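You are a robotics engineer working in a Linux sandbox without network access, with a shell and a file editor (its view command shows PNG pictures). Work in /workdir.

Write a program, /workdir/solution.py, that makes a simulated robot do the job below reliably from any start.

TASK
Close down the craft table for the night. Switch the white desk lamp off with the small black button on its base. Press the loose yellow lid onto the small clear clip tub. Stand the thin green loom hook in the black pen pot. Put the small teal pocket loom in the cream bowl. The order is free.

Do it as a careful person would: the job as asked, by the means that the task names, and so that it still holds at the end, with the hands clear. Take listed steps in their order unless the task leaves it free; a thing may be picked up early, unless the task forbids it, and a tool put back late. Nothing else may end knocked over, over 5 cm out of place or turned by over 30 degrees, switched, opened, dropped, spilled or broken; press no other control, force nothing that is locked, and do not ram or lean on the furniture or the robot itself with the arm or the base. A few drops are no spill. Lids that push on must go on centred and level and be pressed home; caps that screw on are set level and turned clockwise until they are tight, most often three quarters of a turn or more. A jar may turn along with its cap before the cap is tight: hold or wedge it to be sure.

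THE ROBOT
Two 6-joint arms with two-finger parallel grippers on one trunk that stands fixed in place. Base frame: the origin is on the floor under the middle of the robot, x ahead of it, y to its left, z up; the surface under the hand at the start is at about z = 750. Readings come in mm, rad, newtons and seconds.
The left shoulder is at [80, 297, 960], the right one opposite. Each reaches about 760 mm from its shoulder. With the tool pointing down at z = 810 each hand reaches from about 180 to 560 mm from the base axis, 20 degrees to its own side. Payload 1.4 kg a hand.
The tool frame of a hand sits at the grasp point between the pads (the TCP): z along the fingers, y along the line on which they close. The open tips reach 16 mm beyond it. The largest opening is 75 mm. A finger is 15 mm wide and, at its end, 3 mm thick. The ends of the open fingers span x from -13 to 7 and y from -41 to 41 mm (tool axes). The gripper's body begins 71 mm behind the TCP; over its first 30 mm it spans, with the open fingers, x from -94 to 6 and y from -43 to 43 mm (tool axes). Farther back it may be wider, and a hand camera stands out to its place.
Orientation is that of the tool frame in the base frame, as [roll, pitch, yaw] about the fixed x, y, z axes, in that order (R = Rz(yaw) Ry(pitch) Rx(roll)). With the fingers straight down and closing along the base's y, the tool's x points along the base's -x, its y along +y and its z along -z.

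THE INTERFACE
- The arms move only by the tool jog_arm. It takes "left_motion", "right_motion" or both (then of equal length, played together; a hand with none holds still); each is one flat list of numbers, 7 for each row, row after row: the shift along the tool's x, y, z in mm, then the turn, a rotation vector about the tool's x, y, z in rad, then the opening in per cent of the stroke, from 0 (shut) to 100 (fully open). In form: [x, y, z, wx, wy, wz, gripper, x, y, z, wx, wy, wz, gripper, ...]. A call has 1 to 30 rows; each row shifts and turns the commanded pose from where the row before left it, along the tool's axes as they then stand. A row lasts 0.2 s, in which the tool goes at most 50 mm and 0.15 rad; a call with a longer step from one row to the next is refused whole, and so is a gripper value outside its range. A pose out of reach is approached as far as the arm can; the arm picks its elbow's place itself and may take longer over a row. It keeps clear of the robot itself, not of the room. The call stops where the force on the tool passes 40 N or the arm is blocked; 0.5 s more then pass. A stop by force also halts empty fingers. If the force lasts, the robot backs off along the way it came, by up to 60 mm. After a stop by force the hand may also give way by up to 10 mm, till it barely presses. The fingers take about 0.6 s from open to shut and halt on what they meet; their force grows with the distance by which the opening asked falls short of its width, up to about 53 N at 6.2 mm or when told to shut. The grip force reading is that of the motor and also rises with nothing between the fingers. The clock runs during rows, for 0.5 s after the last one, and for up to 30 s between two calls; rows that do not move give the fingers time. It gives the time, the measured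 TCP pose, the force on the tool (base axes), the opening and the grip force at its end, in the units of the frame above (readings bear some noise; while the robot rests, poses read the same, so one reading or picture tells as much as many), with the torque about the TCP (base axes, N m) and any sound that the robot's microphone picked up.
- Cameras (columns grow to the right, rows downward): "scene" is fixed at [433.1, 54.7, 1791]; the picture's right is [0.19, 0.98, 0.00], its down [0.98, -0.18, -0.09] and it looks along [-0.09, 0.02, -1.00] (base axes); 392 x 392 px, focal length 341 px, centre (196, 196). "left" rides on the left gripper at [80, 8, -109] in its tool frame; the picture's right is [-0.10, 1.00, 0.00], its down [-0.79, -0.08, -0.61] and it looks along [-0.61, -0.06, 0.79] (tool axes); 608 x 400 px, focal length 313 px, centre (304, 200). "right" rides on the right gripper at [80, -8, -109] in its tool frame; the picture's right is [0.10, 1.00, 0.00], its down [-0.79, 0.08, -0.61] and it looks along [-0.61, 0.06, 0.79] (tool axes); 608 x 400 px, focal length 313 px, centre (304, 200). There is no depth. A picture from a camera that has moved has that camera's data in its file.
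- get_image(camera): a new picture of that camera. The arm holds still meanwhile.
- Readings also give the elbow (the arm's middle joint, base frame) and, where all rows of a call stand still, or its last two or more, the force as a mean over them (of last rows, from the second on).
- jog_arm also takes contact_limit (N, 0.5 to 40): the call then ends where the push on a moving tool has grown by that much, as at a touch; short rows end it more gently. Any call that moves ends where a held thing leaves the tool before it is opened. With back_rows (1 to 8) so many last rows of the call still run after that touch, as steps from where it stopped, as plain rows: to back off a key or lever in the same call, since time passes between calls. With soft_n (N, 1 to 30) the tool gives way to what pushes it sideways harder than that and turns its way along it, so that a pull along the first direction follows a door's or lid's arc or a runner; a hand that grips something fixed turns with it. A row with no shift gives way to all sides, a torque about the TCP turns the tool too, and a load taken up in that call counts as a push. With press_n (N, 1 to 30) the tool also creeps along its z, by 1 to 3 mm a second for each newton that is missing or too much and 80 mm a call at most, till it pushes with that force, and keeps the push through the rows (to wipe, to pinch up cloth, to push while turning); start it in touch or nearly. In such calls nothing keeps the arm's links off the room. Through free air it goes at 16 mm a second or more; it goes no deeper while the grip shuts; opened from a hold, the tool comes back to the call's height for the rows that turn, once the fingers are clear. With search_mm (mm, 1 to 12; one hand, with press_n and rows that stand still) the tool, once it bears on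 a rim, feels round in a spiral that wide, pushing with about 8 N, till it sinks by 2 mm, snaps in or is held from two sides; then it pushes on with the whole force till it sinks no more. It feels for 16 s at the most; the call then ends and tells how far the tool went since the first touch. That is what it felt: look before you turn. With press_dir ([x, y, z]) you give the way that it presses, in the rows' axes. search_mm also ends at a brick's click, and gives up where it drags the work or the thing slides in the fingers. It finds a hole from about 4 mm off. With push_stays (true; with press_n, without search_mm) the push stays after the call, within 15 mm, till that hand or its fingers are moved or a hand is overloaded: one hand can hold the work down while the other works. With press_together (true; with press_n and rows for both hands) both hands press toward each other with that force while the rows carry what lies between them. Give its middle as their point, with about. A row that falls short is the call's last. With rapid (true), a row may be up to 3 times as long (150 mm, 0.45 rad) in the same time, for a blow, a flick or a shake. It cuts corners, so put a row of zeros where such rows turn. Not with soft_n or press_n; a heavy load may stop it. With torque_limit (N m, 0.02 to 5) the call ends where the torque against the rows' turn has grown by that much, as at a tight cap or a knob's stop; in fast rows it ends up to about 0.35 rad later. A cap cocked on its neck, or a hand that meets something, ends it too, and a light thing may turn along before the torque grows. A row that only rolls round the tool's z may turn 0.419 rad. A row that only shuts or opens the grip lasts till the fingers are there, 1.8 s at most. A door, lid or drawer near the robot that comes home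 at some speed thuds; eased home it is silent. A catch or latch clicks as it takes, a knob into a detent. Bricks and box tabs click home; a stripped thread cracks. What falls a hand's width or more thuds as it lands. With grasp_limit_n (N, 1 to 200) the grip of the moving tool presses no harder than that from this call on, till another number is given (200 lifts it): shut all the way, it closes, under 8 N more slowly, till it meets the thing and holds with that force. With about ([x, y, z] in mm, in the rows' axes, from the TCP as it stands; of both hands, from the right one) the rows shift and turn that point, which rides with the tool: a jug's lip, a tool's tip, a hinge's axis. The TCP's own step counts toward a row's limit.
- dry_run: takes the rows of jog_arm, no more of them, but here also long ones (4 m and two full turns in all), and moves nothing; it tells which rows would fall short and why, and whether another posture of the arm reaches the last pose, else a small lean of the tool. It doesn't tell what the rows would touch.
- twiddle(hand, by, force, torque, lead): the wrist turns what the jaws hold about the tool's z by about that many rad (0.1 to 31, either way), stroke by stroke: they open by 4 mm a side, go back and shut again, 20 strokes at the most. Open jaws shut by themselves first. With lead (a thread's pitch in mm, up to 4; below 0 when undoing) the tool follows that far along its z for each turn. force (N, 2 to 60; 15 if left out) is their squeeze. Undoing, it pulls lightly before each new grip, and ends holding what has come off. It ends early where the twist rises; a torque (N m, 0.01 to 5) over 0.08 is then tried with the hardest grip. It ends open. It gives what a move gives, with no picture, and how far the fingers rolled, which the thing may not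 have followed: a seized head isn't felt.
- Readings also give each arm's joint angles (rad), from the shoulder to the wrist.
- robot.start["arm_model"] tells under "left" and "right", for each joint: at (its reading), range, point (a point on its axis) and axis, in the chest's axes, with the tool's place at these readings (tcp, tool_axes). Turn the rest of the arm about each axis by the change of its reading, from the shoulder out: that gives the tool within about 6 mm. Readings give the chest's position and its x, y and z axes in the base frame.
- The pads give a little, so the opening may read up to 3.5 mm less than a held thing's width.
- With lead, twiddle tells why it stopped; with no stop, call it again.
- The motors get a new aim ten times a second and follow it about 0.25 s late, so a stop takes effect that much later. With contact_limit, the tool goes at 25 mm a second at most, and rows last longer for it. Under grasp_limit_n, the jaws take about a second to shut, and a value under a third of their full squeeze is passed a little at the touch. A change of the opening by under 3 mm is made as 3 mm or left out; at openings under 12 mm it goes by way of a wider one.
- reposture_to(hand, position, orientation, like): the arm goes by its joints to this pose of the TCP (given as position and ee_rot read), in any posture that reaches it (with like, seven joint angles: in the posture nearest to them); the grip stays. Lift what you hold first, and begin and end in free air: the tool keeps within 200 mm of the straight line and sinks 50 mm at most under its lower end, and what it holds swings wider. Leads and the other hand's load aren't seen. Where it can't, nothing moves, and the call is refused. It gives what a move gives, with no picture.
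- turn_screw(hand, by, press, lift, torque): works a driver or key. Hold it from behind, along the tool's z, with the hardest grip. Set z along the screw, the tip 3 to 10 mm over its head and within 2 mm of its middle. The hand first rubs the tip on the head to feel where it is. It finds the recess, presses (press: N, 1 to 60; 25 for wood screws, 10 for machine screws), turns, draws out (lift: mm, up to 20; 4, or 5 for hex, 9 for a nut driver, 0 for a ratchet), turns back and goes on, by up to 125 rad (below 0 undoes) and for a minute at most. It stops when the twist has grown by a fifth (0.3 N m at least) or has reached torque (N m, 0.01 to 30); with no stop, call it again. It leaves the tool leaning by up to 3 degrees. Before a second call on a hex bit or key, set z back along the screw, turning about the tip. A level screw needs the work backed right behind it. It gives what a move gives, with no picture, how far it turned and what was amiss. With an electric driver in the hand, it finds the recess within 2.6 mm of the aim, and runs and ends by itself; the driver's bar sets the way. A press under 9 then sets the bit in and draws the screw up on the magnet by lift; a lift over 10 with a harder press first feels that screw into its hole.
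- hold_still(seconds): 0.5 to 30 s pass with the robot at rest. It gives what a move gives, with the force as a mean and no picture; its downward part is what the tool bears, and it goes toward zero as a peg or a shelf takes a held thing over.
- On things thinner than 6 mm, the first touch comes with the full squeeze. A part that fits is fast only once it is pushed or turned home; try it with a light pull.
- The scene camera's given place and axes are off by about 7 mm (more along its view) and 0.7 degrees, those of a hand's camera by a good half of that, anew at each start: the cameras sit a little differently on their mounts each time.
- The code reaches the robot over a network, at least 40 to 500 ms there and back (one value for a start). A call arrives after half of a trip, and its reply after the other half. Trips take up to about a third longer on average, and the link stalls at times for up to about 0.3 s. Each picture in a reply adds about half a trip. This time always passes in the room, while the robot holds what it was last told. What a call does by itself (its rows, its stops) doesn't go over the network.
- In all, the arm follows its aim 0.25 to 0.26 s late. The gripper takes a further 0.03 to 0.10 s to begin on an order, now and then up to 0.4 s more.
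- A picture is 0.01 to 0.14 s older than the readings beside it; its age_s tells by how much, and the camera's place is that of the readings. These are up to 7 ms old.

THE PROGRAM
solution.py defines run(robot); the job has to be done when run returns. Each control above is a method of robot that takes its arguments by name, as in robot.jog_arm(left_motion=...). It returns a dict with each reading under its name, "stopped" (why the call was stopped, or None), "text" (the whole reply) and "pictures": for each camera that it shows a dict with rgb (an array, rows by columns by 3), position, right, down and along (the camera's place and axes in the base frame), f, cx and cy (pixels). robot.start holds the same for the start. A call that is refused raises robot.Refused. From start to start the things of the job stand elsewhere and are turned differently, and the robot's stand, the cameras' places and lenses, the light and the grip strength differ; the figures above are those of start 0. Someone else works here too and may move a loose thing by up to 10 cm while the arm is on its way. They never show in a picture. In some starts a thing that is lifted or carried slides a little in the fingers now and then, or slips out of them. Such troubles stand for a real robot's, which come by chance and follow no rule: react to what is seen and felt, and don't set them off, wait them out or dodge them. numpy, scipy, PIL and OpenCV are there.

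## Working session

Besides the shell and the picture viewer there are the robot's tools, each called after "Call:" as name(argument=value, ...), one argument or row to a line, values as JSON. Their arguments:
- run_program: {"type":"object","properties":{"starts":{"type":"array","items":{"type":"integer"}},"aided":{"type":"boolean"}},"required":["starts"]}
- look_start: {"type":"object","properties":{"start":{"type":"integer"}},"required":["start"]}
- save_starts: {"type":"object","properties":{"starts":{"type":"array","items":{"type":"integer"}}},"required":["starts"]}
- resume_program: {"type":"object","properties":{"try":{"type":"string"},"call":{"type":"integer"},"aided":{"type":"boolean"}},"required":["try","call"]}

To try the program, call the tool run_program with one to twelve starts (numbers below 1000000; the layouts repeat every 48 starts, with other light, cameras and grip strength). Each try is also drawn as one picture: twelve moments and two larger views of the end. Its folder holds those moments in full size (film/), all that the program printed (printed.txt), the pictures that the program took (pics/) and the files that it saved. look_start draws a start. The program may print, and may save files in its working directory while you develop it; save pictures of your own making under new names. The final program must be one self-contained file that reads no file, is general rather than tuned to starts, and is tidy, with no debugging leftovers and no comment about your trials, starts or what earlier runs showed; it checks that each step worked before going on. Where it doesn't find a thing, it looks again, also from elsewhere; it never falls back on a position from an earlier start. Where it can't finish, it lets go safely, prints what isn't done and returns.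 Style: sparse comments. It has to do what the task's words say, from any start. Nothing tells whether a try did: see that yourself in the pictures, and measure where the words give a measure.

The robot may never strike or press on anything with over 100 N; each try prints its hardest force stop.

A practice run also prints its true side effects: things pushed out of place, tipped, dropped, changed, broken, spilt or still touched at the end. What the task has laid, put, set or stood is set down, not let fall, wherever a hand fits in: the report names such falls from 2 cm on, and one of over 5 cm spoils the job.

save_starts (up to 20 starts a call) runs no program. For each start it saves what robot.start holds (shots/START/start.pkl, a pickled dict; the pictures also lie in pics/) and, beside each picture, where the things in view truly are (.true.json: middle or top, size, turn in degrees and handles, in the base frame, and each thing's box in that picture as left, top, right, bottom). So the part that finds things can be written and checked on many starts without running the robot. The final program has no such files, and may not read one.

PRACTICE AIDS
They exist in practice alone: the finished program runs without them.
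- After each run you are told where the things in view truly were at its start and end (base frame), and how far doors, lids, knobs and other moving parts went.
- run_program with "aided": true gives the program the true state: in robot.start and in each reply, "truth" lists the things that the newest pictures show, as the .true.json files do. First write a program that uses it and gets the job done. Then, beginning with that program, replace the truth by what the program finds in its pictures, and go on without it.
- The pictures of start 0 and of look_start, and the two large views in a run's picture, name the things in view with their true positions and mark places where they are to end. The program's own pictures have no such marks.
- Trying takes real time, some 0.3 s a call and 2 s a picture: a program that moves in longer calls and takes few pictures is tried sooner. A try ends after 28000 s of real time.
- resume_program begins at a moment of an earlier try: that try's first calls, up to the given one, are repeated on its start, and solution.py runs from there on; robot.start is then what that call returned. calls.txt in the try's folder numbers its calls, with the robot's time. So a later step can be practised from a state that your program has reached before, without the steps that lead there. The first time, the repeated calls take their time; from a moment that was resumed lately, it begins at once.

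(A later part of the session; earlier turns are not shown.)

```bash
cd /workdir; cat src/f_job.py
```

```text
# ---------------------------------------------------------------- the job

# Poses for a sweep over the table: distance from the shoulder, swing, tilt, lean and roll in degrees.
SWEEP = [(200, -5, -6, 0, 0), (250, -8, 8, 12, 35), (330, -5, 32, 0, -20), (370, -35, 35, -12, 0),
         (330, -38, 12, 12, -35), (270, -42, -3, 0, 35), (290, -62, 3, -10, 0)]
# Height and distance for a close look; radius and top as an obstacle.
THINGS = {"pot": (860, 250, 41, 897), "lamp": (765, 300, 86, 772), "bowl": (780, 270, 53, 788),
          "tub": (775, 200, 33, 782), "lid": (755, 220, 34, 761), "loom": (755, 220, 36, 774),
          "hook": (753, 310, 5, 757)}
SQUEEZE = {"lid": 26, "loom": 28, "hook": 200}


class Lookout:
    """Takes the pictures and keeps track of where the things are."""

    def __init__(self, robot):
        self.robot, self.survey = robot, Survey(robot.start)
        self.arms = {hand: Arm(robot, hand, self.survey.models[hand]) for hand in HANDS}
        self.room, self.where, self.hints = Room(self.arms), {}, {}
        self.overview, self.lit = [], None

    def stance(self, arm, radius, swing, tilt=0, lean=0, roll=0):
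        swing, lean, roll = SIDE[arm.hand] * DEG * np.array([swing, lean, roll])
        p = at_height(shoulder(arm.hand) + radius * heading(swing), 985)
        return arm.joints(p, aim(swing, tilt * DEG) @ turn(0, lean) @ turn(2, roll))

    def park(self, arm):
        goal = self.stance(arm, 200, 18)
        if norm(goal - arm.q) > 0.15:
            self.room.travel(arm, goal)

    def go(self, arm, q):
        other = self.arms[OTHER[arm.hand]]
        if not len(other.load):
            self.park(other)
        self.room.travel(arm, q)

    def picture(self, arm, reply=None):
        reply = reply or self.robot.get_image(camera=arm.hand)
        view, other = View(reply["pictures"][arm.hand], arm.hand, arm.q, arm.sense), self.arms[OTHER[arm.hand]]
        view.place, view.axes = arm.model.camera(arm.q + arm.slack, arm.sense)
        for part in arm.outline():
            view.hide(part, 4)
        if len(other.load):
            return view
        view.hide_balls(other.balls(other.q))
        self.survey.add(view)
        arm.slack = view.slack
        return view

    def sweep(self, offset=0):
        views = []
        for arm in self.arms.values():
            if len(self.arms[OTHER[arm.hand]].load):
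                continue
            for radius, swing, *rest in SWEEP:
                q = self.stance(arm, radius, swing + offset, *rest)
                if self.room.clearance(arm, q[None], ["arm"])[0] > 10:
                    self.go(arm, q)
                    views.append(self.picture(arm))
        return views

    def park_both(self):
        for arm in self.arms.values():
            self.park(arm)

    def survey_scene(self):
        self.park_both()
        return View(self.robot.get_image(camera="scene")["pictures"]["scene"])

    def begin(self):
        views = [self.picture(arm, self.robot.start) for arm in self.arms.values()] + self.sweep()
        for hand in HANDS:
            self.survey.find_fingers(hand)
        self.survey.retie()
        self.overview, self.lit = views, self.survey_scene()
        for kind in THINGS:
            self.hints[kind] = hints(self.masked(views, kind), kind)
            for near in self.hints[kind][:1]:
                pose = measure(self.masked(views, kind), kind, near)
                self.note(kind, np.r_[near, 0] if pose is None and kind in ("tub", "bowl", "lid", "loom") else pose)

    def masked(self, views, kind):
        """Copies of the pictures in which the pot's pens and a held thing don't count."""
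        views = [copy.copy(view) for view in views]
        for view in views:
            view.free = view.free.copy()
            arm = self.arms[view.hand]
            if kind in HUES and "pot" in self.where:
                pot = np.r_[circle(42, TABLE, 12), circle(50, PENCIL_TOP + 3, 12)] + at_height(self.where["pot"], 0)
                if ((pot - view.place) @ view.axes[:, 2]).min() > 10:
                    view.hide(pot, 2)
            if len(arm.load):
                view.hide_balls(placed(arm.load, *arm.model.tool(view.q + view.slack, view.sense)))
        return views

    def note(self, kind, pose):
        if pose is None:
            return
        room, (_, _, radius, top) = self.room, THINGS[kind]
        self.where[kind], self.hints[kind] = pose, [middle(kind, pose), *self.hints.get(kind, [])[1:]]
        spots = [middle(kind, pose)]
        if kind == "hook":
            spots = pose[:2] + np.arange(0, HOOK_LENGTH + 1, 16)[:, None] * heading(pose[2])[:2]
        room.posts[kind] = np.array([[*spot, radius, top] for spot in spots])
        room.boxes.pop("any " + kind, None)
        if kind == "pot":
            room.parts[kind], room.balls["pencils"] = pen_balls(pose), pencil_balls(pose)
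            room.posts["pot wall"] = np.array([[*pose[:2], 42, 850]])
        elif kind == "bowl":
            room.parts[kind] = np.c_[np.r_[circle(50, 783, 40), circle(44, 772, 30)] + at_height(pose, 0), np.full(70, 4.0)]
        elif kind == "lamp":
            room.balls["shade"], room.posts["chest"] = lamp_balls(pose), chest_posts(pose)

    def look(self, kind, near, apart=(), further=1.0):
        """A picture of a place, by the arm that holds something or else by the one that sees it best."""
        def dislike(rays):
            slope = np.arccos(-rays[:, 2]) - 0.3 * bool(apart)
            return slope ** 2 + sum(3 * np.maximum(0, 0.55 - norm(rays - unit(target - view.place))) for view in apart)

        target = at_height(near, THINGS[kind][0])
        own = ["arm", kind, *["pot wall", "pencils"] * (kind == "pot")]
        arms = [arm for arm in self.arms.values() if len(arm.load)] or self.arms.values()
        options = [(*self.room.vantage(arm, target, further * THINGS[kind][1], own, dislike), arm) for arm in arms]
        _, q, arm = min(options, key=lambda option: option[0] + norm(target - shoulder(option[2].hand)) / 1000)
        if q is None:
            return []
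        arm.grip = arm.grip if len(arm.load) else 100.0
        self.go(arm, q)
        return [self.picture(arm)]

    def inspect(self, kind, near):
        views = self.look(kind, near) if kind == "pot" else []
        for _ in range(2):
            views += self.look(kind, near, views)
            pose = measure(self.masked(views, kind), kind, near) if views else None
            if pose is not None:
                self.hints[kind] = []
                self.note(kind, pose)
                return True
        return False

    def find(self, kind):
        """Fix a thing's place from close by. Where it is not there, search around it and then the whole table."""
        last = self.hints[kind][:1]
        for search in range(4):
            if search == 1 and last:
                if kind == "pot":
                    self.room.posts[kind] = np.array([[*last[0], 150, PENCIL_TOP]])
                views = [view for angle in YAWS[::6] for view in self.look(kind, last[0] + 60 * heading(angle)[:2], (), 1.3)]
                self.hints[kind] = hints(self.masked(views, kind), kind, around(last[0], 200)) if views else []
            elif search:
                self.hints[kind] = hints(self.masked(self.sweep(24 - 10 * search), kind), kind)
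            if any(self.inspect(kind, near) for near in self.hints[kind][:3]):
                return
        raise Trouble(f"the {kind} was not found")

    def free_spots(self, kind):
        """Middles of bare parts of the table with room for a thing, the nearest first."""
        box = np.array([170, -420, 640, 480])
        bare = np.any([view.grain(box)[1] for view in self.overview], axis=0)
        bare &= table_top(self.lit, box, [pose[:2] for pose in self.where.values()])
        bare = cv2.morphologyEx(bare.astype(np.uint8), cv2.MORPH_CLOSE, np.ones((21, 21), np.uint8))
        for x, y, radius, _ in np.concatenate([posts for name, posts in self.room.posts.items() if name != kind]):
            cv2.circle(bare, (int(x - box[0]), int(y - box[1])), int(radius) + 10, 0, -1)
        room = cv2.distanceTransform(np.pad(bare, 1), cv2.DIST_L2, 3)[1:-1:35, 1:-1:35]
        spots = np.argwhere(room > (72 if kind == "hook" else 52))[:, ::-1] * 35 + box[:2]
        spots = spots[np.argsort(norm(spots - [380, 0]) + norm(spots - self.where[kind][:2]) / 2)][:24]
        return np.c_[spots, np.full(len(spots), TABLE)]


class Job(Lookout):
    """The four steps, and the checks of their results."""

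    def __init__(self, robot):
        super().__init__(robot)
        self.planner = Planner(self.room, self.where)
        self.held, self.snapped = None, False

    def reach(self, arm, p, rot):
        q = arm.joints(p, rot)
        if not in_range(q):
            raise Trouble("a pose is out of reach")
        self.go(arm, q)

    def rise(self, arm, height):
        """Lift the tool, letting it turn where the arm is nearly straight or at a joint's end."""
        p, rot = arm.pose()
        if arm.q[2] < 0.7:
            arm.swing_up(height, 10)
        else:
            arm.shift(p + height * UP, rot if in_range(arm.joints(p + height * UP, rot), 0.02) else None, 14)

    def check_grip(self, arm, hold):
        if not max(hold.width - 4.5, 2) < arm.opening < hold.width + 4:
            raise Trouble(f"the {hold.kind} is not in the fingers as it should be")

    def pick(self, arm, hold, choice):
        kind, before = hold.kind, self.where[hold.kind]
        p, rot = hold.tool(*(part[choice] for part in lying(hold, before)[:2]))
        arm.grip = 100 * hold.opening / STROKE
        self.reach(arm, p + 12 * UP - 55 * rot[:, 2], rot)
        pose = measure(self.masked([self.picture(arm)], kind), kind, before, before)
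        if pose is None:
            raise Trouble(f"the {kind} is not where it was")
        twist = {"lid": 0, "loom": wrap(2 * (pose[2] - before[2])) / 2, "hook": wrap(pose[2] - before[2])}[kind]
        self.note(kind, pose)
        if norm(pose[:2] - before[:2]) > 12 or abs(twist) > 8 * DEG:
            raise Trouble(f"the {kind} has been moved")
        origin = [part[choice] for part in lying(hold, np.r_[pose[:2], before[2] + twist])[:2]]
        p, rot = hold.tool(*origin)
        arm.shift(p + 15 * UP, rot)
        arm.settle(p + 15 * UP, rot, 1.5)
        arm.shift(p + 3 * UP, rot, 6)
        if arm.lower(p, rot) > 3:
            raise Trouble(f"the fingers did not get down beside the {kind}")
        arm.set_grip(0, grasp_limit_n=SQUEEZE[kind])
        self.check_grip(arm, hold)
        hold.shut_at(arm.pose()[0], *origin)
        self.held, arm.load = (arm, hold, *origin), hold.load()
        del self.room.posts[kind]
        self.rise(arm, 42)
        self.check_grip(arm, hold)

    def let_go(self, arm, hold):
        arm.set_grip(hold.width + 12)
        self.held, arm.load = None, EMPTY
        self.rise(arm, 55)

    def set_down(self, arm, hold, p, axes):
        """Lay a held thing on the table."""
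        pose = np.r_[p[:2], bearing(axes[:, 0])]
        hold.slide(np.zeros(3), np.zeros(3))
        p, rot = hold.tool(p, axes)
        self.reach(arm, p + 42 * UP, rot)
        arm.shift(p + 12 * UP, rot, 10)
        arm.lower(p, rot)
        self.let_go(arm, hold)
        self.note(hold.kind, pose)

    def fetch(self, kind):
        """Pick a thing up so that it can be put in its place, moving it on the table first if need be."""
        for moves in range(3):
            self.find(kind)
            arm, hold, choice, stop = self.planner.fetch(kind, self.free_spots(kind) if moves < 2 else None)
            self.pick(arm, hold, choice)
            if stop is None:
                break
            self.set_down(arm, hold, *stop)
        return arm, hold

    def see_hold(self, arm, hold, view):
        """Correct the hold where the lid or the loom has slid between the fingers; tell by how much."""
        def shape(x):
            return arm.point((SHAPES[hold.kind] @ exp_rot(x[3:]).T + x[:3] - p) @ rot)

        self.check_grip(arm, hold)
        (p, rot), before = hold.as_picked, hold.p
        closing, expected = np.abs(rot[:, 1]), view.project(arm.point((SHAPES[hold.kind] - hold.p) @ hold.rot))
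        for patch in coloured(view, hold.kind):
            apart = np.abs(beyond(rim_points(view, patch), expected))
            if len(apart) > 20 and np.percentile(apart, 60) < (4 if hold.kind == "lid" else 7):
                return 0.0
            fit = fit_outline(view, patch, shape, np.zeros(6), np.r_[8 - 7 * closing, 0.01 + 0.15 * closing])
            if fit:
                hold.slide(fit[0][:3], fit[0][3:])
                arm.load = hold.load()
                return norm(hold.p - before)
        raise Trouble(f"the {hold.kind} sits badly in the fingers")

    def home_pose(self, arm, hold, like=None):
        cost, p, rot = self.planner.at_home(arm, hold, like, reserve=0.0)
        if cost == np.inf:
            raise Trouble(f"the {hold.kind} cannot be brought to its place as it is held")
        return p, rot

    def bring(self, arm, hold):
        """Carry the lid or the loom to where one picture shows both it and its place; give the tool's goal."""
        home = Planner.HOME[hold.kind]
        for _ in range(3):
            p, rot = self.home_pose(arm, hold)
            spots = p - np.array([[50, 0, 36], [42, 0, 75], [28, 0, 110], [0, 0, 100]])[int(home == "bowl"):] @ rot.T
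            spots[:, 2] = np.maximum(spots[:, 2], p[2] + 36)
            clear = self.room.clearance(arm, arm.joints(spots, rot), ["arm"]) > 10
            self.reach(arm, spots[clear][0] if clear.any() else p + 45 * UP, rot)
            view, before = self.picture(arm), self.where[home]
            self.see_hold(arm, hold, view)
            pose = measure(self.masked([view], home), home, before)
            self.note(home, pose)
            if pose is None:
                self.find(home)
            elif norm(pose[:2] - before[:2]) < 10:
                return self.home_pose(arm, hold, rot)
        raise Trouble(f"the {home} cannot be made out")

    def seat_lid(self, arm, hold, p, rot):
        """Press the lid on: lightly while it may rest on the tub's rim, and harder once it has slid off that."""
        arm.shift(p + 11 * UP, rot, 5)
        arm.settle(p + 11 * UP, rot, 0.8)
        arm.lower(p - 4 * UP, rot)
        self.check_grip(arm, hold)
        for highest, forces in (9, (5, 9, 14)), (3.2, (14, 19, 24, 29)):
            if -3 < arm.pose()[0][2] - p[2] < highest and arm.press(-hold.p @ hold.rot, forces, "snap", LID_SEAT - 12):
                return True
        return False

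    def close_tub(self):
        self.find("tub")
        arm, hold = self.fetch("lid")
        for outward in -0.5, -2.2, 1.2, -0.5:
            p, rot = self.bring(arm, hold)
            arm.shift(p + 22 * UP, rot, 12)
            if self.see_hold(arm, hold, self.picture(arm)) > 1:
                p, rot = self.home_pose(arm, hold, rot)
            self.snapped = self.seat_lid(arm, hold, p + outward * unit(at_height(p - shoulder(arm.hand), 0)), rot)
            if self.snapped:
                return self.let_go(arm, hold)
            self.rise(arm, 30)
        raise Trouble("the lid did not snap on")

    def tub_is_closed(self):
        if not self.snapped:
            return False
        views = self.look("tub", self.where["tub"])
        pose = consensus([seen for view in views for seen in spot_flat(view, "lid", LID_SEAT)], np.pi)
        self.snapped = pose is not None
        self.note("tub", pose)
        return self.snapped

    def stow_loom(self):
        self.find("bowl")
        arm, hold = self.fetch("loom")
        p, rot = self.bring(arm, hold)
        arm.shift(p + 40 * UP, rot)
        arm.shift(p + 10 * UP, rot, 8)
        if arm.lower(p - 2 * UP, rot) > 14:
            raise Trouble("the loom did not get down into the bowl")
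        self.let_go(arm, hold)

    def loom_is_stowed(self):
        views = self.look("bowl", self.where["bowl"])
        bowl = measure(views, "bowl", self.where["bowl"]) if views else None
        for patch in coloured(views[0], "loom") if bowl is not None else []:
            spots = views[0].on_plane(np.argwhere(patch)[:, ::-1], BOWL_FLOOR + 8)
            if len(spots) > 300 and np.percentile(norm(spots[:, :2] - bowl[:2]), 98) < 52:
                return True
        return False

    def check_hook(self, arm, hold):
        """Let the other hand's camera see how the hook hangs; tell whether the pot is still below it."""
        other, (p, rot) = self.arms[OTHER[arm.hand]], arm.pose()
        _, q = self.room.vantage(other, at_height(self.where["pot"], 960), 380, ["pot", "pencils", "arm"],
                                 lambda rays: 3 * (1 - np.abs(rays @ rot[:, 1])))
        if q is None:
            return True
        other.grip = 100.0
        self.room.travel(other, q)
        view = self.picture(other)
        self.park(other)
        axes = rot @ hold.as_picked[1].T
        pinch = np.array([hold.along, 0, HOOK_RADIUS])
        at = p + axes @ (pinch - hold.as_picked[0])
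        for ends, _ in rods(view, p, rot[:, 1]):
            way = unit(ends[norm(ends - at).argmax()] - ends[norm(ends - at).argmin()]) @ axes
            if norm(ends - at).min() < 30 and abs(way[1]) < 0.2:
                twist = np.array([0, -np.arctan2(way[2], way[0]), 0])
                self.fit = np.degrees(twist), norm(ends - at)
                twist *= norm(twist) > 2.5 * DEG
                hold.slide(pinch - exp_rot(twist) @ pinch, twist)
                arm.load = hold.load()
        marks = np.c_[self.where["pot"][2:].reshape(3, 2), [MARKER_TOP - 3, PENCIL_TOP - 4, PENCIL_TOP - 4]]
        red = sample(cv2.dilate(reddish(view), np.ones((9, 9), np.uint8)), view.project(marks)) > 0.6
        return (red | ~view.sees(marks)).sum() >= 2

    def stand_hook(self):
        self.find("pot")
        arm, hold = self.fetch("hook")
        for _ in range(3):
            p, rot = self.home_pose(arm, hold)
            self.reach(arm, p + 180 * UP if in_range(arm.joints(p + 180 * UP, rot)) else p + 145 * UP, rot)
            self.check_grip(arm, hold)
            if self.check_hook(arm, hold):
                break
            self.find("pot")
        p, rot = self.home_pose(arm, hold, rot)
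        arm.shift(p + 145 * UP, rot)
        arm.settle(p + 145 * UP, rot, 1.8)
        self.check_grip(arm, hold)
        arm.shift(p + 12 * UP, rot, 10)
        if arm.lower(p, rot) > 25:
            raise Trouble("the hook did not get down into the pot")
        self.let_go(arm, hold)

    def hook_is_in_pot(self):
        pot, views = self.where["pot"], []
        for _ in range(3):
            views += self.look("pot", pot, views)
            for view in self.masked(views[-1:], "pot"):
                view.hide_balls(pencil_balls(pot, POT_FLOOR) + [0, 0, 0, 1])
                inside = np.r_[circle(36, 845, 16), circle(52, 885, 16)] + at_height(pot, 0)
                pixels = np.argwhere(hued(view, "hook") > 110)[:, ::-1]
                self.fit = (beyond(pixels, view.project(inside)) < 0).sum() if len(pixels) else 0
                if self.fit > 25:
                    return True
        return False

    def switch_off(self):
        self.find("lamp")
        arm, p, rot, point = self.planner.poke(at_height(self.where["lamp"], BUTTON_TOP), ["lamp"])
        arm.grip = 0.0
        hover = p + 12 * UP - 55 * rot[:, 2]
        self.reach(arm, hover, rot)
        button = measure_button(self.picture(arm), self.where["lamp"])
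        if button is None:
            raise Trouble("the lamp's button cannot be made out")
        # The soft wrist draws a steep fingertip back a little as it presses.
        outward = unit(at_height(rot[:, 2], 0))
        p = p + at_height(button - self.where["lamp"], 0) + np.interp(-rot[2, 2], (0.35, 0.6), (0.5, 2.5)) * outward
        goal = p
        for _ in range(3):
            arm.shift(goal + 15 * UP + 3.5 * outward, rot, 12)
            arm.lower(goal + 1.5 * UP, None)
            if norm((arm.pose()[0] - p)[:2]) < 4:
                arm.press(point, 0.3 * 1.3 ** np.arange(14), "click", BUTTON_TOP - 7)
            goal = goal - 0.6 * at_height(arm.pose()[0] - p, 0)
            # A finger that is drawn back over the button would drag the lamp along, so it first lifts well clear.
            for _ in range(3):
                if arm.point(point)[2] < BUTTON_TOP + 16:
                    arm.swing_up(28, 6)
            arm.shift(hover + 15 * UP, rot, 12)
            if arm.heard:
                break

    def lamp_is_off(self):
        """Whether the pool of light on the table has gone since the start."""
        view, pose = self.survey_scene(), self.where.get("lamp")
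        if pose is None:
            return False
        ratio = (blur(view.rgb.mean(axis=2), 2) + 5) / (blur(self.lit.rgb.mean(axis=2), 2) + 5)
        pool = np.concatenate([circle(radius, TABLE) for radius in (40, 80, 120, 160)]) + [-180, 100, 0]
        pool = at_height(middle("lamp", pose), 0) + pool @ turn(2, pose[2]).T
        seen = sample(ratio, view.project(pool))[view.sees(pool)]
        self.fit = np.percentile(seen, [10, 25, 50, 75]), np.percentile(ratio, [5, 25, 50, 75]), len(seen)
        return len(seen) > 0 and np.percentile(seen, 25) < 0.85 * np.percentile(ratio, 75)

    def put_back(self):
        """Lay a held thing where it lay before; if it has slipped out, note where to look for it."""
        arm, hold, *origin = self.held
        self.rise(arm, 150 if hold.kind == "hook" and 860 < arm.pose()[0][2] < 1020 else 40)
        if arm.opening > 2:
            self.set_down(arm, hold, *origin)
        else:
            self.hints[hold.kind] = [arm.pose()[0][:2], *self.hints[hold.kind]]
            self.held, arm.load = None, EMPTY

    def put_down_here(self):
        """Feel down to whatever is below a held thing, and leave it there."""
        arm, hold, *_ = self.held
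        p, rot = arm.pose()
        heights = [np.inf, p[2]]
        while heights[-1] < heights[-2] - 20:
            arm.lower(at_height(p, TABLE + hold.p[2]), rot)
            heights.append(arm.pose()[0][2])
        self.hints[hold.kind] = [p[:2]]
        self.let_go(arm, hold)

    def draw_back(self):
        for arm in self.arms.values():
            if arm.pose()[0][2] < 810:
                arm.set_grip(arm.opening + 10 * (arm.opening > 2))
                self.rise(arm, 55)

    def recover(self):
        """Free the hands after a step went wrong."""
        for way in self.put_back, self.put_back, self.put_back, self.put_down_here:
            if self.held:
                guarded(way)
        if not self.held:
            guarded(self.draw_back)

    def attempt(self, step, check):
        if self.held:
            return False
        if guarded(step) is False:
            self.recover()
        return guarded(check)


def guarded(action):
    """An action's result, or False if it goes wrong."""
    try:
        return action()
    except (Trouble, ValueError, LookupError, cv2.error) as trouble:
        print(f"Setback: {trouble}.")
        return False


def run(robot):
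    job = Job(robot)
    steps = {"the lamp is not off": (job.switch_off, job.lamp_is_off),
             "the lid is not on the tub": (job.close_tub, job.tub_is_closed),
             "the loom is not in the bowl": (job.stow_loom, job.loom_is_stowed),
             "the hook is not in the pot": (job.stand_hook, job.hook_is_in_pot)}
    if any(guarded(job.begin) is not False for _ in range(3)):
        for _ in range(2):
            for name, (step, check) in list(steps.items()):
                if any(job.attempt(step, check) for _ in range(3)):
                    del steps[name]
    any(guarded(job.park_both) is not False for _ in range(3))
    print("Not done: " + "; ".join(steps) if steps else "All done.")
```

```bash
cd /workdir; cat src/e_plan.py; cat src/a_kin.py; cat dev/x_b.py; cat build.sh
```

```text
# ---------------------------------------------------------------- planning

# A thing's pose and a hold are both (position, axes); the hold is the tool's pose in the thing's frame.
LID_SEAT, BOWL_FLOOR = 773.3, 765.0
YAWS = np.arange(0, 360, 15) * DEG
BODIES = {"lid": np.c_[circle(27, 5, 12), np.full(12, 6.0)],
          "loom": np.array([[x, y, 7, 7.0] for x in (-24, -8, 8, 24) for y in (-10, 10)]),
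          "hook": np.array([[x, 0, HOOK_RADIUS, 4.0] for x in range(2, 127, 12)])}


def grid(*ranges):
    return np.array(list(itertools.product(*ranges))).T


class Hold:
    """One way to pinch a thing that lies on the table."""

    def __init__(self, kind, along, yaw, tilt, width, opening, cost=0.0, aside=0.0):
        self.kind, self.along, self.width, self.opening, self.aside = kind, along, width, opening, aside
        self.cost = cost + 0.15 * (tilt / 45) ** 2
        self.rot = aim(yaw * DEG, tilt * DEG)
        self.p = np.array([along, 0, 0]) - self.rot @ [tilt / 11, 0, 11.5]
        self.p[2] = 0.3 - (SHUT_TIP @ self.rot[2]).min()
        self.as_picked = self.p, self.rot

    def tool(self, p, rot):
        return p + rot @ self.p, rot @ self.rot

    def shut_at(self, tool, p, rot):
        """Note where the tool stood as it shut on a thing at this pose; the fingers centre it between them."""
        miss, closing = (tool - p) @ rot - self.p, self.rot[:, 1]
        self.p = self.p + miss - (miss @ closing) * closing
        self.as_picked = self.p, self.rot

    def slide(self, shift, twist):
        """Take it that the thing has moved by this, in its own axes, since it was picked up."""
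        back = exp_rot(twist).T
        self.p, self.rot = back @ (self.as_picked[0] - shift), back @ self.as_picked[1]

    def load(self):
        """The thing's balls in the tool frame."""
        return placed(BODIES[self.kind], -self.p @ self.rot, self.rot.T)


def holds(kind):
    tilts = (-30, -16, 0, 10, 20, 28, 36, 42, 47)
    if kind == "lid":
        return [Hold(kind, 0, 0, tilt, 66, 75) for tilt in tilts]
    if kind == "loom":
        ways = (0, 0, 34, 56, 0), (-18, 0, 34, 56, 0.4), (0, 90, 62, 75, 0.6)
        return [Hold(kind, along, yaw, tilt, *rest) for along, yaw, *rest in ways for tilt in tilts]
    at_butt = [Hold(kind, 8, yaw, tilt, 6, 26) for yaw, tilt in ((180, -33), (180, -26), (0, 45))]
    plain = [Hold(kind, along, yaw, tilt, 6.5, 26, along / 200) for along, yaw, tilt in
             itertools.product((30, 56, 74), (0, 180), (-20, 0, 20, 36))]
    # Where there is no room on one side, the closing fingers draw the hook to the other.
    drawn = [Hold(kind, along, yaw, tilt, 6.5, 66, 1.5, aside) for along, yaw, tilt, aside in
             itertools.product((20, 56, 80), (0, 180), (0, 25), (-22, 22))]
    return at_butt + plain + drawn


def lying(hold, pose):
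    """Poses that a thing on the table may have once the fingers have shut on it, each with a cost."""
    spins = {"lid": YAWS, "hook": np.zeros(1), "loom": np.array([0, 180, 14, -14, 194, 166]) * DEG}[hold.kind]
    rot = turn(2, pose[2] + spins)
    return at_height(pose, TABLE) + hold.aside * rot[..., 1], rot, 3 * np.abs(np.sin(spins)) * (hold.kind == "loom")


def goals(kind, where):
    """Poses in which a thing may be let go at its place, each with a cost."""
    if kind == "lid":
        return np.tile(at_height(where["tub"], LID_SEAT), (len(YAWS), 1)), turn(2, YAWS), np.zeros(len(YAWS))
    if kind == "loom":
        yaw, short, fall, pitch = grid(YAWS, (0, 6, 12), (0, 8, 16, 24, 34), (0, 10 * DEG))
        rot = turn(2, yaw) @ turn(1, -pitch)
        p = at_height(where["bowl"], BOWL_FLOOR) - short[:, None] * rot[..., 0] + (fall + short / 2)[:, None] * UP
        return p, rot, short / 12 + (fall / 12) ** 2 + 5 * pitch
    yaw, fall, lean = grid(np.arange(0, 360, 10) * DEG, (3, 8, 13, 20, 32), np.array([0, 4, 7]) * DEG)
    rot = turn(2, yaw) @ turn(1, np.pi / 2 - lean)
    centre, marker = where["pot"][:2], where["pot"][2:4]
    # The hook's lower part goes down the gap across from the marker.
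    gap = at_height(centre + 7 * unit(centre - marker), POT_FLOOR + 35) + fall[:, None] * UP
    return gap - rot @ [HOOK_LENGTH - 35, 0, HOOK_RADIUS], rot, (fall / 14) ** 2 + 3 * lean


def pencil_balls(pose, bottom=866):
    return np.array([[*pose[:2] + (eraser - pose[:2]) * (z - 560) / 361, z, 5]
                     for eraser in (pose[4:6], pose[6:]) for z in np.arange(922, bottom, -7)])


def pen_balls(pose):
    """The marker, and the ring in which the pens lean."""
    ring = np.r_[circle(35, 890, 28), circle(33, 876, 20)] + at_height(pose, 0)
    return np.r_[[[*pose[2:4], z, 11] for z in (868, 881)], np.c_[ring, np.full(len(ring), 6.0)]]


def lamp_balls(pose):
    balls = np.array([[-120, 188, 1085, 100], [-99, 156, 1190, 70], [-40, 60, 1110, 55], [27, -36, 1020, 60],
                      [15, -20, 930, 45], [8, -10, 860, 35], [0, 0, 795, 27]], float)
    return placed(balls, at_height(middle("lamp", pose), 0), turn(2, pose[2]))


def chest_posts(pose):
    """The chest of drawers beyond the table's end, on the side of the lamp's shade, and what stands on it."""
    posts = np.array([[x, 460, 0, 100, 865] for x in (-180, -100, -20, 60)] + [[-55, 560, 0, 100, 990]], float)
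    return np.c_[middle("lamp", pose) + (posts[:, :3] @ turn(2, pose[2]).T)[:, :2], posts[:, 3:]]


class Planner:
    """Chooses arms and holds that are in reach and clear of the other things."""

    HOME = {"lid": "tub", "loom": "bowl", "hook": "pot"}

    def __init__(self, room, where):
        self.room, self.where, self.tried = room, where, []

    def rate(self, arm, p, rot, cost, way_in, without, opening, every=False, reserve=1.0):
        """Costs of tool poses that are reached over the given offsets; infinite where they won't do."""
        q = arm.joints(p + way_in, rot)
        near_limit = np.maximum(0, 0.3 - np.minimum(q - LOW, HIGH - q)).sum(axis=-1).max(axis=0)
        stretched = np.maximum(0, 0.9 - q[..., 2]).max(axis=0)
        cost = cost + 3 * near_limit + 2 * stretched + 0.05 * norm(q[0, :, 4:] - [np.pi / 2, 0]) ** 2
        usable = np.flatnonzero(in_range(q, 0.042 + 0.018 * reserve).all(axis=0) & (stretched < 0.65 - 0.15 * reserve))
        usable, result = usable[np.argsort(cost[usable])], np.full(len(p), np.inf)
        for first in range(0, len(usable), 24):
            group = usable[first:first + 24]
            if not every and cost[group[0]] > result.min():
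                break
            gap = self.room.clearance(arm, q[:, group], ("arm", "clutter", *without), opening, EMPTY).min(axis=0)
            result[group] = np.where(gap > 2 * reserve, cost[group] + 5 / np.clip(gap, 2, 12) - 5 / 12, np.inf)
        return result

    def on_table(self, arm, hold, poses, every=False):
        p, rot = hold.tool(*poses[:2])
        way_in = np.array([0 * p, 25 * UP + 0 * p, 12 * UP - 55 * rot[..., 2]])
        return self.rate(arm, p, rot, poses[2] + hold.cost, way_in, [hold.kind], hold.opening, every)

    def at_home(self, arm, hold, like=None, reserve=1.0):
        """Cost and tool pose of the best way to bring a held thing to its place, if possible turned like this."""
        *poses, cost = goals(hold.kind, self.where)
        p, rot = hold.tool(*poses)
        if like is not None:
            cost = cost + 8 * norm(log_rot(rot @ like.T))
        way_in = np.array([0, 30, 145 if hold.kind == "hook" else 45])[:, None, None] * UP
        without, opening = [hold.kind, self.HOME[hold.kind]], min(hold.width + 10, STROKE)
        cost = self.rate(arm, p, rot, cost, way_in, without, opening, reserve=reserve)
        return cost.min(), p[cost.argmin()], rot[cost.argmin()]

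    def fetch(self, kind, spots):
        """Arm, hold and choice of its lying poses, and a pose on the table if the thing has to go there first."""
        ways = [(arm, hold) for arm in self.room.arms.values() for hold in holds(kind)]
        picks = [self.on_table(arm, hold, lying(hold, self.where[kind])) for arm, hold in ways]
        first = np.array([costs.min() + self.tried.count((kind, i)) for i, costs in enumerate(picks)])
        last = np.array([self.at_home(arm, hold)[0] for arm, hold in ways])
        best, cost, stop = (first + last).argmin(), (first + last).min(), None
        if cost > 3 and spots is not None and len(spots):
            p = np.repeat(spots, 12, axis=0)
            stops = p, turn(2, np.tile(YAWS[::2], len(spots))), norm(p[:, :2] - self.where[kind][:2]) / 800
            if kind == "hook":
                stops = p - HOOK_LENGTH / 2 * stops[1][..., 0], *stops[1:]
            useful = (first <= np.sort(first)[7]) & (first < np.inf) | (last <= np.sort(last)[7]) & (last < np.inf)
            between = np.array([self.on_table(arm, hold, stops, True) if use else np.full(len(p), np.inf)
                                for (arm, hold), use in zip(ways, useful)])
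            there, onward = first[:, None] + between, last[:, None] + between
            total = 0.5 * there.min(axis=0) + onward.min(axis=0) + 1
            if total.min() < cost:
                i = total.argmin()
                best, cost, stop = there[:, i].argmin(), total[i], (stops[0][i], stops[1][i])
        if cost == np.inf:
            raise Trouble(f"the {kind} cannot be brought to its place")
        self.tried.append((kind, best))
        return *ways[best], picks[best].argmin(), stop

    def poke(self, spot, without):
        """Arm, tool pose and touching point of the shut fingers for a push down on a spot."""
        found = []
        for arm in self.room.arms.values():
            *angles, short = grid(range(-30, 31, 15), range(0, 76, 5), (0, -45, 45, -90, 90, -110, 110), (0, 2, 4))
            (yaw, tilt, roll), outward = DEG * np.array(angles), bearing(spot - shoulder(arm.hand))
            rot = aim(outward + yaw, tilt, roll)
            lowest = np.exp(-rot[:, 2] @ SHUT_TIP.T)
            point = lowest @ SHUT_TIP / lowest.sum(axis=1, keepdims=True)
            p = spot - short[:, None] * heading(outward) - apply(rot, point)
            way_in = np.array([0 * p, 12 * UP - 55 * rot[..., 2]])
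            cost = 0.5 * tilt ** 2 + np.abs(yaw) + 0.2 * np.abs(roll) + 0.3 * np.abs(np.sin(2 * roll))
            cost = self.rate(arm, p, rot, cost + 0.08 * short, way_in, without, 0)
            found.append((cost.min(), arm, p[cost.argmin()], rot[cost.argmin()], point[cost.argmin()]))
        cost, *best = min(found, key=lambda entry: entry[0])
        if cost == np.inf:
            raise Trouble("the spot to press is out of reach")
        return best
"""Close down the craft table: lid on the tub, loom in the bowl, hook in the pot, lamp off.

Lengths are in mm, angles in rad. The arms are calibrated on the spot from the grain of the
table top, so that things and hands are known in one frame.
"""
import copy
import itertools

import cv2
import numpy as np
from scipy.optimize import least_squares
from scipy.spatial.distance import cdist
from scipy.spatial.transform import Rotation

TABLE = 750.0
HANDS = ("left", "right")
SIDE = {"left": 1, "right": -1}
OTHER = {"left": "right", "right": "left"}
UP = np.array([0.0, 0.0, 1.0])
DEG = np.pi / 180


class Trouble(Exception):
    """A step did not work out."""


# ---------------------------------------------------------------- kinematics

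JOINTS = [0, 1, 3, 4, 5, 6]
LOW = np.array([-2.583, -1.536, 0.035, -1.536, 0.035, -2.059])
HIGH = np.array([3.019, 2.059, 3.054, 1.536, 3.107, 2.059])
FLANGE = np.array([[0.0, 0, 1], [0, 1, 0], [-1, 0, 0]])
WRIST_TO_TCP = np.array([44.0, 0, 166.4])
STROKE = 75.0


def turn(axis, angle):
    """Rotation matrices about x, y or z (0, 1, 2), for any array of angles."""
    i, j = (axis + 1) % 3, (axis + 2) % 3
    m = np.zeros(np.shape(angle) + (3, 3))
    m[..., axis, axis] = 1
    m[..., i, i] = m[..., j, j] = np.cos(angle)
    m[..., j, i] = np.sin(angle)
    m[..., i, j] = -m[..., j, i]
    return m


def exp_rot(v):
    return Rotation.from_rotvec(v).as_matrix()


def log_rot(m):
    return Rotation.from_matrix(m).as_rotvec()


def apply(m, v):
    return np.einsum("...ij,...j->...i", m, v)


def unit(v):
    return v / np.linalg.norm(v, axis=-1, keepdims=True)


def norm(v):
    return np.linalg.norm(v, axis=-1)


def heading(angle):
    return np.array([np.cos(angle), np.sin(angle), 0.0])


def bearing(v):
    return np.arctan2(v[1], v[0])


def wrap(angle):
    return (angle + np.pi) % (2 * np.pi) - np.pi


def at_height(p, z):
    return np.array([p[0], p[1], z])


def shoulder(hand):
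    return np.array([60.0, 300.0 * SIDE[hand], 960.0])


def aim(yaw, tilt=0.0, roll=0.0):
    """Tool axes with the fingers down, swung by tilt towards yaw, then rolled."""
    return turn(2, yaw) @ turn(1, -tilt) @ np.diag([-1.0, 1, -1]) @ turn(2, roll)


def links(hand, q):
    """Origins and axes of upper arm, forearm, wrist and tool."""
    s = SIDE[hand]
    base = turn(2, -s * q[..., 0])
    p1, r1 = shoulder(hand) + 20 * base[..., 0], base @ turn(1, q[..., 1])
    p2, r2 = p1 + 264 * r1[..., 2], r1 @ turn(1, q[..., 2] - np.pi / 2)
    p3, r3 = p2 + r2 @ [245.0, 0, 60], r2 @ turn(1, q[..., 3])
    r4 = r3 @ turn(2, s * (q[..., 4] - np.pi / 2)) @ turn(0, -s * q[..., 5]) @ FLANGE
    return (p1, r1), (p2, r2), (p3, r3), (p3 + 74 * r3[..., 0] + r4 @ WRIST_TO_TCP, r4)


def forward(hand, q):
    return links(hand, q)[-1]


def inverse(hand, p, rot):
    """Elbow-up joint angles for a tool pose; NaN where it is too far."""
    s = SIDE[hand]
    w = p - rot @ WRIST_TO_TCP - shoulder(hand)
    swing = np.arctan2(w[..., 1], w[..., 0])
    m = turn(2, -swing) @ rot @ FLANGE.T
    pitch = np.arctan2(-m[..., 2, 0], m[..., 0, 0])
    x = np.hypot(w[..., 0], w[..., 1]) - 20 - 74 * np.cos(pitch)
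    z = w[..., 2] + 74 * np.sin(pitch)
    upper, fore = 264.0, np.hypot(245, 60)
    cosine = (x * x + z * z - upper ** 2 - fore ** 2) / (2 * upper * fore)
    bend = np.arccos(np.where(np.abs(cosine) <= 1, cosine, np.nan))
    q2 = np.arctan2(x, z) - np.arctan2(fore * np.sin(bend), upper + fore * np.cos(bend))
    q3 = bend + np.arctan2(60, 245)
    q5 = s * np.arcsin(np.clip(m[..., 1, 0], -1, 1)) + np.pi / 2
    q6 = s * np.arctan2(m[..., 1, 2], m[..., 1, 1])
    return np.stack([-s * swing, q2, q3, pitch - q2 - q3 + np.pi / 2, q5, q6], axis=-1)


def burden(q):
    """Rough measures of the weight that shoulder, elbow and wrist bear."""
    fore = q[..., 1] + q[..., 2] - np.pi / 2
    wrist = np.cos(fore + q[..., 3]) * (0.55 + 0.45 * np.sin(q[..., 4]))
    elbow = 0.3 * wrist + np.cos(fore - 0.24)
    return np.stack([0.4 * elbow + 0.7 * np.sin(q[..., 1]), elbow, wrist], axis=-1)


def in_range(q, margin=0.04):
    return np.all((q > LOW + margin) & (q < HIGH - margin), axis=-1)


def jacobian(hand, q):
    """Shift and turn of the tool for each joint, 6 x 6."""
    p, rot = forward(hand, q)
    moved, turned = forward(hand, q + 1e-5 * np.eye(6))
    return np.hstack([moved - p, log_rot(turned @ rot.T)]).T / 1e-5

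def _run(robot):
    job = Job(robot); job.begin(); out = []
    for i in range(5):
        ok = guarded(job.switch_off) is not False
        if not ok: job.recover()
        out.append((ok, sum(a.heard.count("click") for a in job.arms.values()), job.where["lamp"][:2].round(1).tolist()))
        for a in job.arms.values(): a.heard = ""
    job.park_both(); print(out)
#!/bin/sh
# build.sh [dev]: concatenate the parts into solution.py
cd /workdir
cat src/a_*.py src/b_*.py src/c_*.py src/d_*.py src/e_*.py src/f_*.py > solution.py
[ "$1" = dev ] && cat dev/wrap.py >> solution.py
[ -n "$2" ] && cat "$2" >> solution.py
python -m py_compile solution.py && rm -rf __pycache__
```

```bash
cd /workdir; export OPENBLAS_NUM_THREADS=1; ls runs | tail -20; cat /tmp/t.py; cat dev/wrap.py; cat dev/clk.py
```

```text
030_start50
030_start51
030_start60
030_start67
030_start75
030_start78
031_start115
031_start123
031_start126
031_start55
031_start67
031_start81
032_start115
032_start163
032_start211
032_start48
033_start163
033_start171
033_start259
033_start67
exec(open('dev/ld.py').read())
np.set_printoptions(precision=0)
import re
for run in sys.argv[1:]:
    D=pickle.load(open('runs/%s/log.pkl'%run,'rb')); M=D['moves']
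    L=[l for l in open('runs/%s/log.txt'%run).read().split('\n')]
    k=-1; on=False; n=0
    for l in L:
        if 'mv#' in l: k+=1
        if 'measure_button' in l: on=True; n+=1
        if l.startswith('switch_off') and n: break
        if on:
            if 'mv#' in l:
                m=M[k]; print(re.sub(r' o0.0 g\d+ lag \[.*?\]','',l.strip())[:120],'q',1e3*m[2][1:4],'ord',1e3*(m[3]-m[2])[1:4],'cmd',1e3*(m[4]-m[2])[1:4],m[6])
            else: print(l[:110])


# ---- development wrapper
import pickle, time, traceback, functools
np.set_printoptions(precision=1, suppress=True, linewidth=220)
LOGF = open("log.txt", "w"); DEPTH = [0]; JOB = []; EXTRA = []; MOVES = []; NCALL = [0]
def log(*a): print(" " * DEPTH[0] + " ".join(str(x) for x in a), file=LOGF, flush=True)
def brief(x):
    if isinstance(x, Arm): return x.hand
    if isinstance(x, Hold): return "Hold(%s %s tilt %.0f)" % (x.kind, x.p, np.degrees(np.arccos(-x.rot[2, 2])))
    if isinstance(x, View): return "view"
    if isinstance(x, np.ndarray):
        if x.shape == (3, 3): return "R(z=%s)" % np.array2string(x[:, 2], precision=2)
        return np.array2string(x, precision=2) if x.size <= 8 else "arr%s" % (x.shape,)
    if isinstance(x, (list, tuple)): return "[" + ", ".join(brief(y) for y in x[:5]) + "]"
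    if isinstance(x, float): return "%.2f" % x
    return "fn" if callable(x) else str(x)
def traced(f):
    @functools.wraps(f)
    def g(*a, **k):
        log("%s(%s) #%d" % (f.__name__, ", ".join(brief(x) for x in a if not isinstance(x, (Lookout, Planner))), NCALL[0])); DEPTH[0] += 1; t = time.time()
        try: r = f(*a, **k)
        except Trouble as e: log("TROUBLE", e); raise
        finally: DEPTH[0] -= 1
        if a and "fit" in getattr(a[0], "__dict__", {}): log(" FIT", brief(a[0].__dict__.pop("fit")))
        if r is not None: log(" =>", brief(r), "%.1fs" % (time.time() - t))
        return r
    return g
for cls in Lookout, Job:
    for n, f in list(vars(cls).items()):
        if callable(f) and not n.startswith("_") and n not in ("stance", "park", "go", "picture", "masked", "check_grip", "reach", "rise", "note", "free_spots", "attempt", "glow", "home_pose"): setattr(cls, n, traced(f))
for n in "lower", "press", "settle", "set_grip": setattr(Arm, n, traced(getattr(Arm, n)))
for n in "fetch", "poke": setattr(Planner, n, traced(getattr(Planner, n)))
measure = traced(measure); measure_button = traced(measure_button); hints = traced(hints)
_picture = Lookout.picture
def picture(self, arm, reply=None):
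    v = _picture(self, arm, reply); v.tool = arm.pose(); v.load = arm.load; v.opening = arm.opening; v.call = NCALL[0]; EXTRA.append(v)
    tr = getattr(self.robot, "last", {}).get("truth")
    if tr: v.truth = tr
    log("pic", len(EXTRA) - 1, arm.hand, "ties", v.ties, "slack", np.degrees(v.slack) * 10); return v
Lookout.picture = picture
_send = Arm.send
def send(self, orders, **o):
    q0 = self.q; ok = _send(self, orders, **o); r = self.reply
    MOVES.append((self.hand, q0, self.q, self.order, inverse(self.hand, *CMD[self.hand]), self.drag, len(orders), len(self.load), self.pose()[0][2]))
    extra = [l for l in r["text"].split("\n") if l and not l.startswith(("left_", "right_", "time_s", "chest")) and "joints allow" not in l and "stops so far" not in l]
    log("mv#%d %s t%.0f" % (NCALL[0], self.hand[0], r["time_s"]), self.pose()[0], "F", self.force, "o%.1f g%.0f" % (self.opening, r[self.hand + "_grip_force"]), "lag", np.round(np.nan_to_num(1e3 * (inverse(self.hand, *CMD[self.hand]) - self.q))).astype(int), *([">>", r["stopped"], extra] if extra or r["stopped"] else []))
    return ok
Arm.send = send
_init = Job.__init__
def init(self, robot): _init(self, robot); JOB.append(self)
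Job.__init__ = init
CMD = {}
def posed(r, h): return np.array(r[h + "_position"]), Rotation.from_euler("xyz", r[h + "_ee_rot"]).as_matrix()
class Counted:
    def __init__(self, robot): CMD.update({h: posed(robot.start, h) for h in HANDS}); self.robot, self.start = robot, robot.start; self.Refused = robot.Refused
    last = {}
    def __getattr__(self, n):
        f = getattr(self.robot, n)
        def g(*a, **k):
            NCALL[0] += 1; r = self.last = f(*a, **k)
            for h in HANDS:
                if h + "_motion" in k:
                    p, R = CMD[h]
                    for row in np.reshape(k[h + "_motion"], (-1, 7)): p, R = p + R @ row[:3], R @ exp_rot(row[3:6])
                    CMD[h] = (p, R) if not (r["stopped"] or "out of reach" in r["text"]) else posed(r, h)
            return r
        return g
_run = run
def run(robot):
    try: _run(Counted(robot))
    except Exception: log(traceback.format_exc()); print(traceback.format_exc()[-700:])
    finally:
        j = JOB[0]
        pickle.dump(dict(moves=MOVES, start=robot.start, ties=j.survey.ties, views=[v.__dict__ for v in EXTRA], where=j.where, models={h: m.__dict__ for h, m in j.survey.models.items()}), open("log.pkl", "wb"))
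_see = Job.see_hold
def see_hold(self, arm, hold, view):
    r = _see(self, arm, hold, view); tr = {t["name"]: np.array(t.get("centre", [0, 0, 0])) for t in getattr(view, "truth", [])}
    if hold.kind == "lid" and "lid" in tr and "clip tub" in tr:
        here, axes = arm.pose(); out = unit(at_height(here - shoulder(arm.hand), 0)); B = np.array([out, np.cross(UP, out), UP])
        lid = here + axes @ (-hold.p @ hold.rot) + [0, 0, 4.75]; tub = at_height(self.where["tub"], 765)
        t3 = measure(self.masked([view], "tub"), "tub", self.where["tub"])
        log("CENT z%.0f" % here[2], "err", B @ (tr["lid"] - tr["clip tub"] - lid + tub), "lid", B @ (tr["lid"] - lid), "tub", B @ (tr["clip tub"] - tub), "now", t3 is not None and B[:2, :2] @ (t3[:2] - tub[:2]))
    return r
Job.see_hold = see_hold
import sys,glob,re
for pre in sys.argv[1:]:
  for d in sorted(glob.glob('runs/'+pre+'*')):
    try: L=open(d+'/log.txt').read().split('\n')
    except: continue
    for i,l in enumerate(L):
        if l.strip().startswith('poke('):
            pk=L[i+1]; tgt=None; out=[]
            for m in L[i+2:i+120]:
                if m.strip().startswith('lower('): tgt=[float(x) for x in re.findall(r'\[([^\]]*)\]',m)[0].split()]; tgt[2]-=1.5; out.append('L')
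                if m.strip().startswith('press('): out.append('P')
                if m.startswith(("lamp_is_off","switch_off")): break
                if tgt and 'mv#' in m:
                    p=[float(x) for x in re.findall(r'\[([^\]]*)\]',m)[0].split()]
                    if p[2]-tgt[2]<3: out.append('%.0f,%.0f,%.1f%s'%(p[0]-tgt[0],p[1]-tgt[1],p[2]-tgt[2],'*' if 'click' in m else ''))
            print(d[5:],re.findall(r'z=\[([^\]]*)\]',pk)[0],re.findall(r'\[([^\[\]]*)\]',pk)[-1],' '.join(out))
```

```bash
cd /workdir; export OPENBLAS_NUM_THREADS=1; python /tmp/t.py runs/033*163* | head -90
```

```text
Traceback (most recent call last):
  File "/tmp/t.py", line 5, in <module>
    D=pickle.load(open('runs/%s/log.pkl'%run,'rb')); M=D['moves']
                  ~~~~^^^^^^^^^^^^^^^^^^^^^^^^^^^^
FileNotFoundError: [Errno 2] No such file or directory: 'runs/runs/033_start163/log.pkl'
```

```bash
cd /workdir; export OPENBLAS_NUM_THREADS=1; python /tmp/t.py 033_start163 | cut -c1-200 | head -50; echo; python /tmp/t.py 032_start163 | cut -c1-200 | head -50
```

```text
 measure_button(view, [774.19 -13.01   0.09]) #38
  => [773.5  -11.29   0.09] 0.0s
mv#39 r t100 [765.  -10.5 801.8] F [1.1 1.  1.3] q [1672.  337.  -66.] ord [ -9.  56. -26.] cmd [ 4. 23. -4.] 13
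 lower(right, [760.36 -12.87 784.67], None) #39
mv#40 r t101 [762.8 -12.1 795.3] F [-5.1 -1.7  3.1] q [1668.  342.  -36.] ord [  3.   7. -17.] cmd [ -8.  32. -25.] 2
mv#41 r t102 [760.4 -13.5 783.1] F [ 4.2  1.6 -1.3] q [1677.  361.  -55.] ord [ -1. -10.   6.] cmd [-11.  15.  -3.] 2
  => -1.57 2.1s
 press(right, [ 0.   -2.98 15.7 ], arr(14,), click, 768.00) #41
mv#42 r t103 [760.4 -13.2 783.1] F [ 2.2  1.4 -0.6] q [1680.  358.  -55.] ord [ 7. 12. 14.] cmd [-10.  20.   4.] 1
mv#43 r t104 [760.3 -13.1 782.5] F [-2.2 -0.2  2. ] q [1687.  341.  -43.] ord [-0. 30.  4.] cmd [-17.  37.  -6.] 1
mv#44 r t105 [759.6 -12.5 782.4] F [-3.6 -1.5  1.3] >> stopped in row 1 (right hand): the force on the tool passed its l q [1682.  347.  -38.] ord [0. 0. 0.] cmd [0. 0. 0.] 1
  => True 3.5s
mv#45 r t106 [758.5 -13.1 785.7] F [ 14.5   6.2 -10.3] q [1628.  449.  -89.] ord [   0. -102.   51.] cmd [   0. -102.   51.] 6
mv#46 r t108 [757.3 -13.4 789.2] F [ 15.    7.1 -11.7] o0.2 g1 lag [  -1  -13 -113   14   -5   -2] q [1606.  457.  -50.] ord [-32.  -8. -39.] cmd [ -13. -113.   14.] 6
mv#47 r t110 [755.4  -9.7 800.4] F [ 3.8  0.6 -6.1] o0.2 g2 lag [ -3 -32 -94 -36   9  -1] q [1564.  487.  -26.] ord [-12. -31. -24.] cmd [-32. -94. -36.] 6
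mv#48 r t113 [722.3 -20.2 885.5] F [ 6.   2.1 -1.5] >> None ['heard: click'] q [1162. 1201. -569.] ord [ 26.  12. 101.] cmd [-14.  -9.  17.] 12

 measure_button(view, [771.48 -13.05   0.09]) #38
  => [769.59 -10.57   0.09] 0.0s
mv#39 r t100 [752.8 -11.  794.6] F [-14.4  -5.5   4.4] q [1540.  632. -223.] ord [ 8. -2.  7.] cmd [ 15. -13.  11.] 10
 lower(right, [754.11 -12.98 784.67], None) #39
mv#40 r t101 [754.1 -14.  793.5] F [ 6.5  2.5 -1.7] q [1544.  626. -219.] ord [15. -1.  2.] cmd [13. -7.  6.] 2
mv#41 r t102 [753.5 -12.7 792.9] F [-2.2 -0.8  1.6] q [1546.  623. -216.] ord [17.  1. -2.] cmd [14. -5.  1.] 2
mv#42 r t103 [753.6 -13.4 791.4] F [-3.8 -1.8  2.4] q [1549.  620. -214.] ord [16.  4. -6.] cmd [14. -2. -3.] 2
mv#43 r t104 [753.5 -13.2 791.1] F [-4.7 -1.3  2.4] q [1550.  622. -218.] ord [18.  1. -5.] cmd [16. -5. -1.] 2
mv#44 r t105 [753.6 -13.5 791.3] F [-2.  -0.2  1.2] q [1549.  623. -218.] ord [22. -1. -8.] cmd [20. -7. -5.] 2
mv#45 r t106 [752.7 -12.7 787.8] F [-12.7  -4.9   4.8] q [1557.  618. -218.] ord [ 18.   3. -12.] cmd [15. -3. -8.] 2
mv#46 r t107 [754.5 -14.  791.3] F [-5.1 -1.5  2.7] q [1556.  619. -233.] ord [22. -0. -0.] cmd [20. -6.  3.] 2
mv#47 r t108 [753.  -12.6 786.2] F [-10.   -5.3   5.3] q [1565.  613. -229.] ord [15.  7. -2.] cmd [13.  1.  1.] 2
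mv#48 r t109 [753.4 -14.1 785.2] F [-0.4  0.1  0.2] q [1568.  612. -231.] ord [15.  6. -3.] cmd [13.  0.  1.] 2
  => 0.51 7.8s
 press(right, [ 0.   -2.98 15.7 ], arr(14,), click, 767.00) #48
mv#49 r t110 [752.7 -13.4 783.4] F [ 5.6  2.6 -1.2] q [1570.  612. -231.] ord [17. -6.  0.] cmd [13.  2.  9.] 1
mv#50 r t111 [753.3 -14.9 781.7] F [1.6 1.9 0.7] q [1577.  597. -213.] ord [ 12.  10. -16.] cmd [ 7. 18. -7.] 1
mv#51 r t112 [752.8 -14.3 781.7] F [ 5.8  2.6 -2.5] q [1574.  606. -224.] ord [15.  2. -2.] cmd [11. 10.  6.] 1
mv#52 r t112 [752.6 -14.7 781.3] F [2.7 1.6 0. ] q [1573.  613. -230.] ord [18. -4.  8.] cmd [14.  4. 16.] 1
mv#53 r t113 [752.2 -14.6 780.1] F [-4.2 -1.3  3. ] >> None ['heard: click'] q [1575.  618. -241.] ord [18. -8. 24.] cmd [14.  1. 31.] 1
mv#54 r t114 [753.3 -14.6 780.8] F [-13.3  -5.4   5.2] q [1581.  596. -222.] ord [  4.   8. -16.] cmd [-0. 16. -7.] 1
  => True 4.6s
mv#55 r t116 [758.3 -12.  806.6] F [ 4.4  1.6 -2.5] q [1543.  596. -215.] ord [-16.  -7. -15.] cmd [-16.  -8.  -2.] 6
mv#56 r t119 [703.9 -23.3 825.3] F [ 7.4  2.1 -3.6] q [1193. 1238. -476.] ord [-18.   2.  -7.] cmd [-18.   1.  -1.] 11
```

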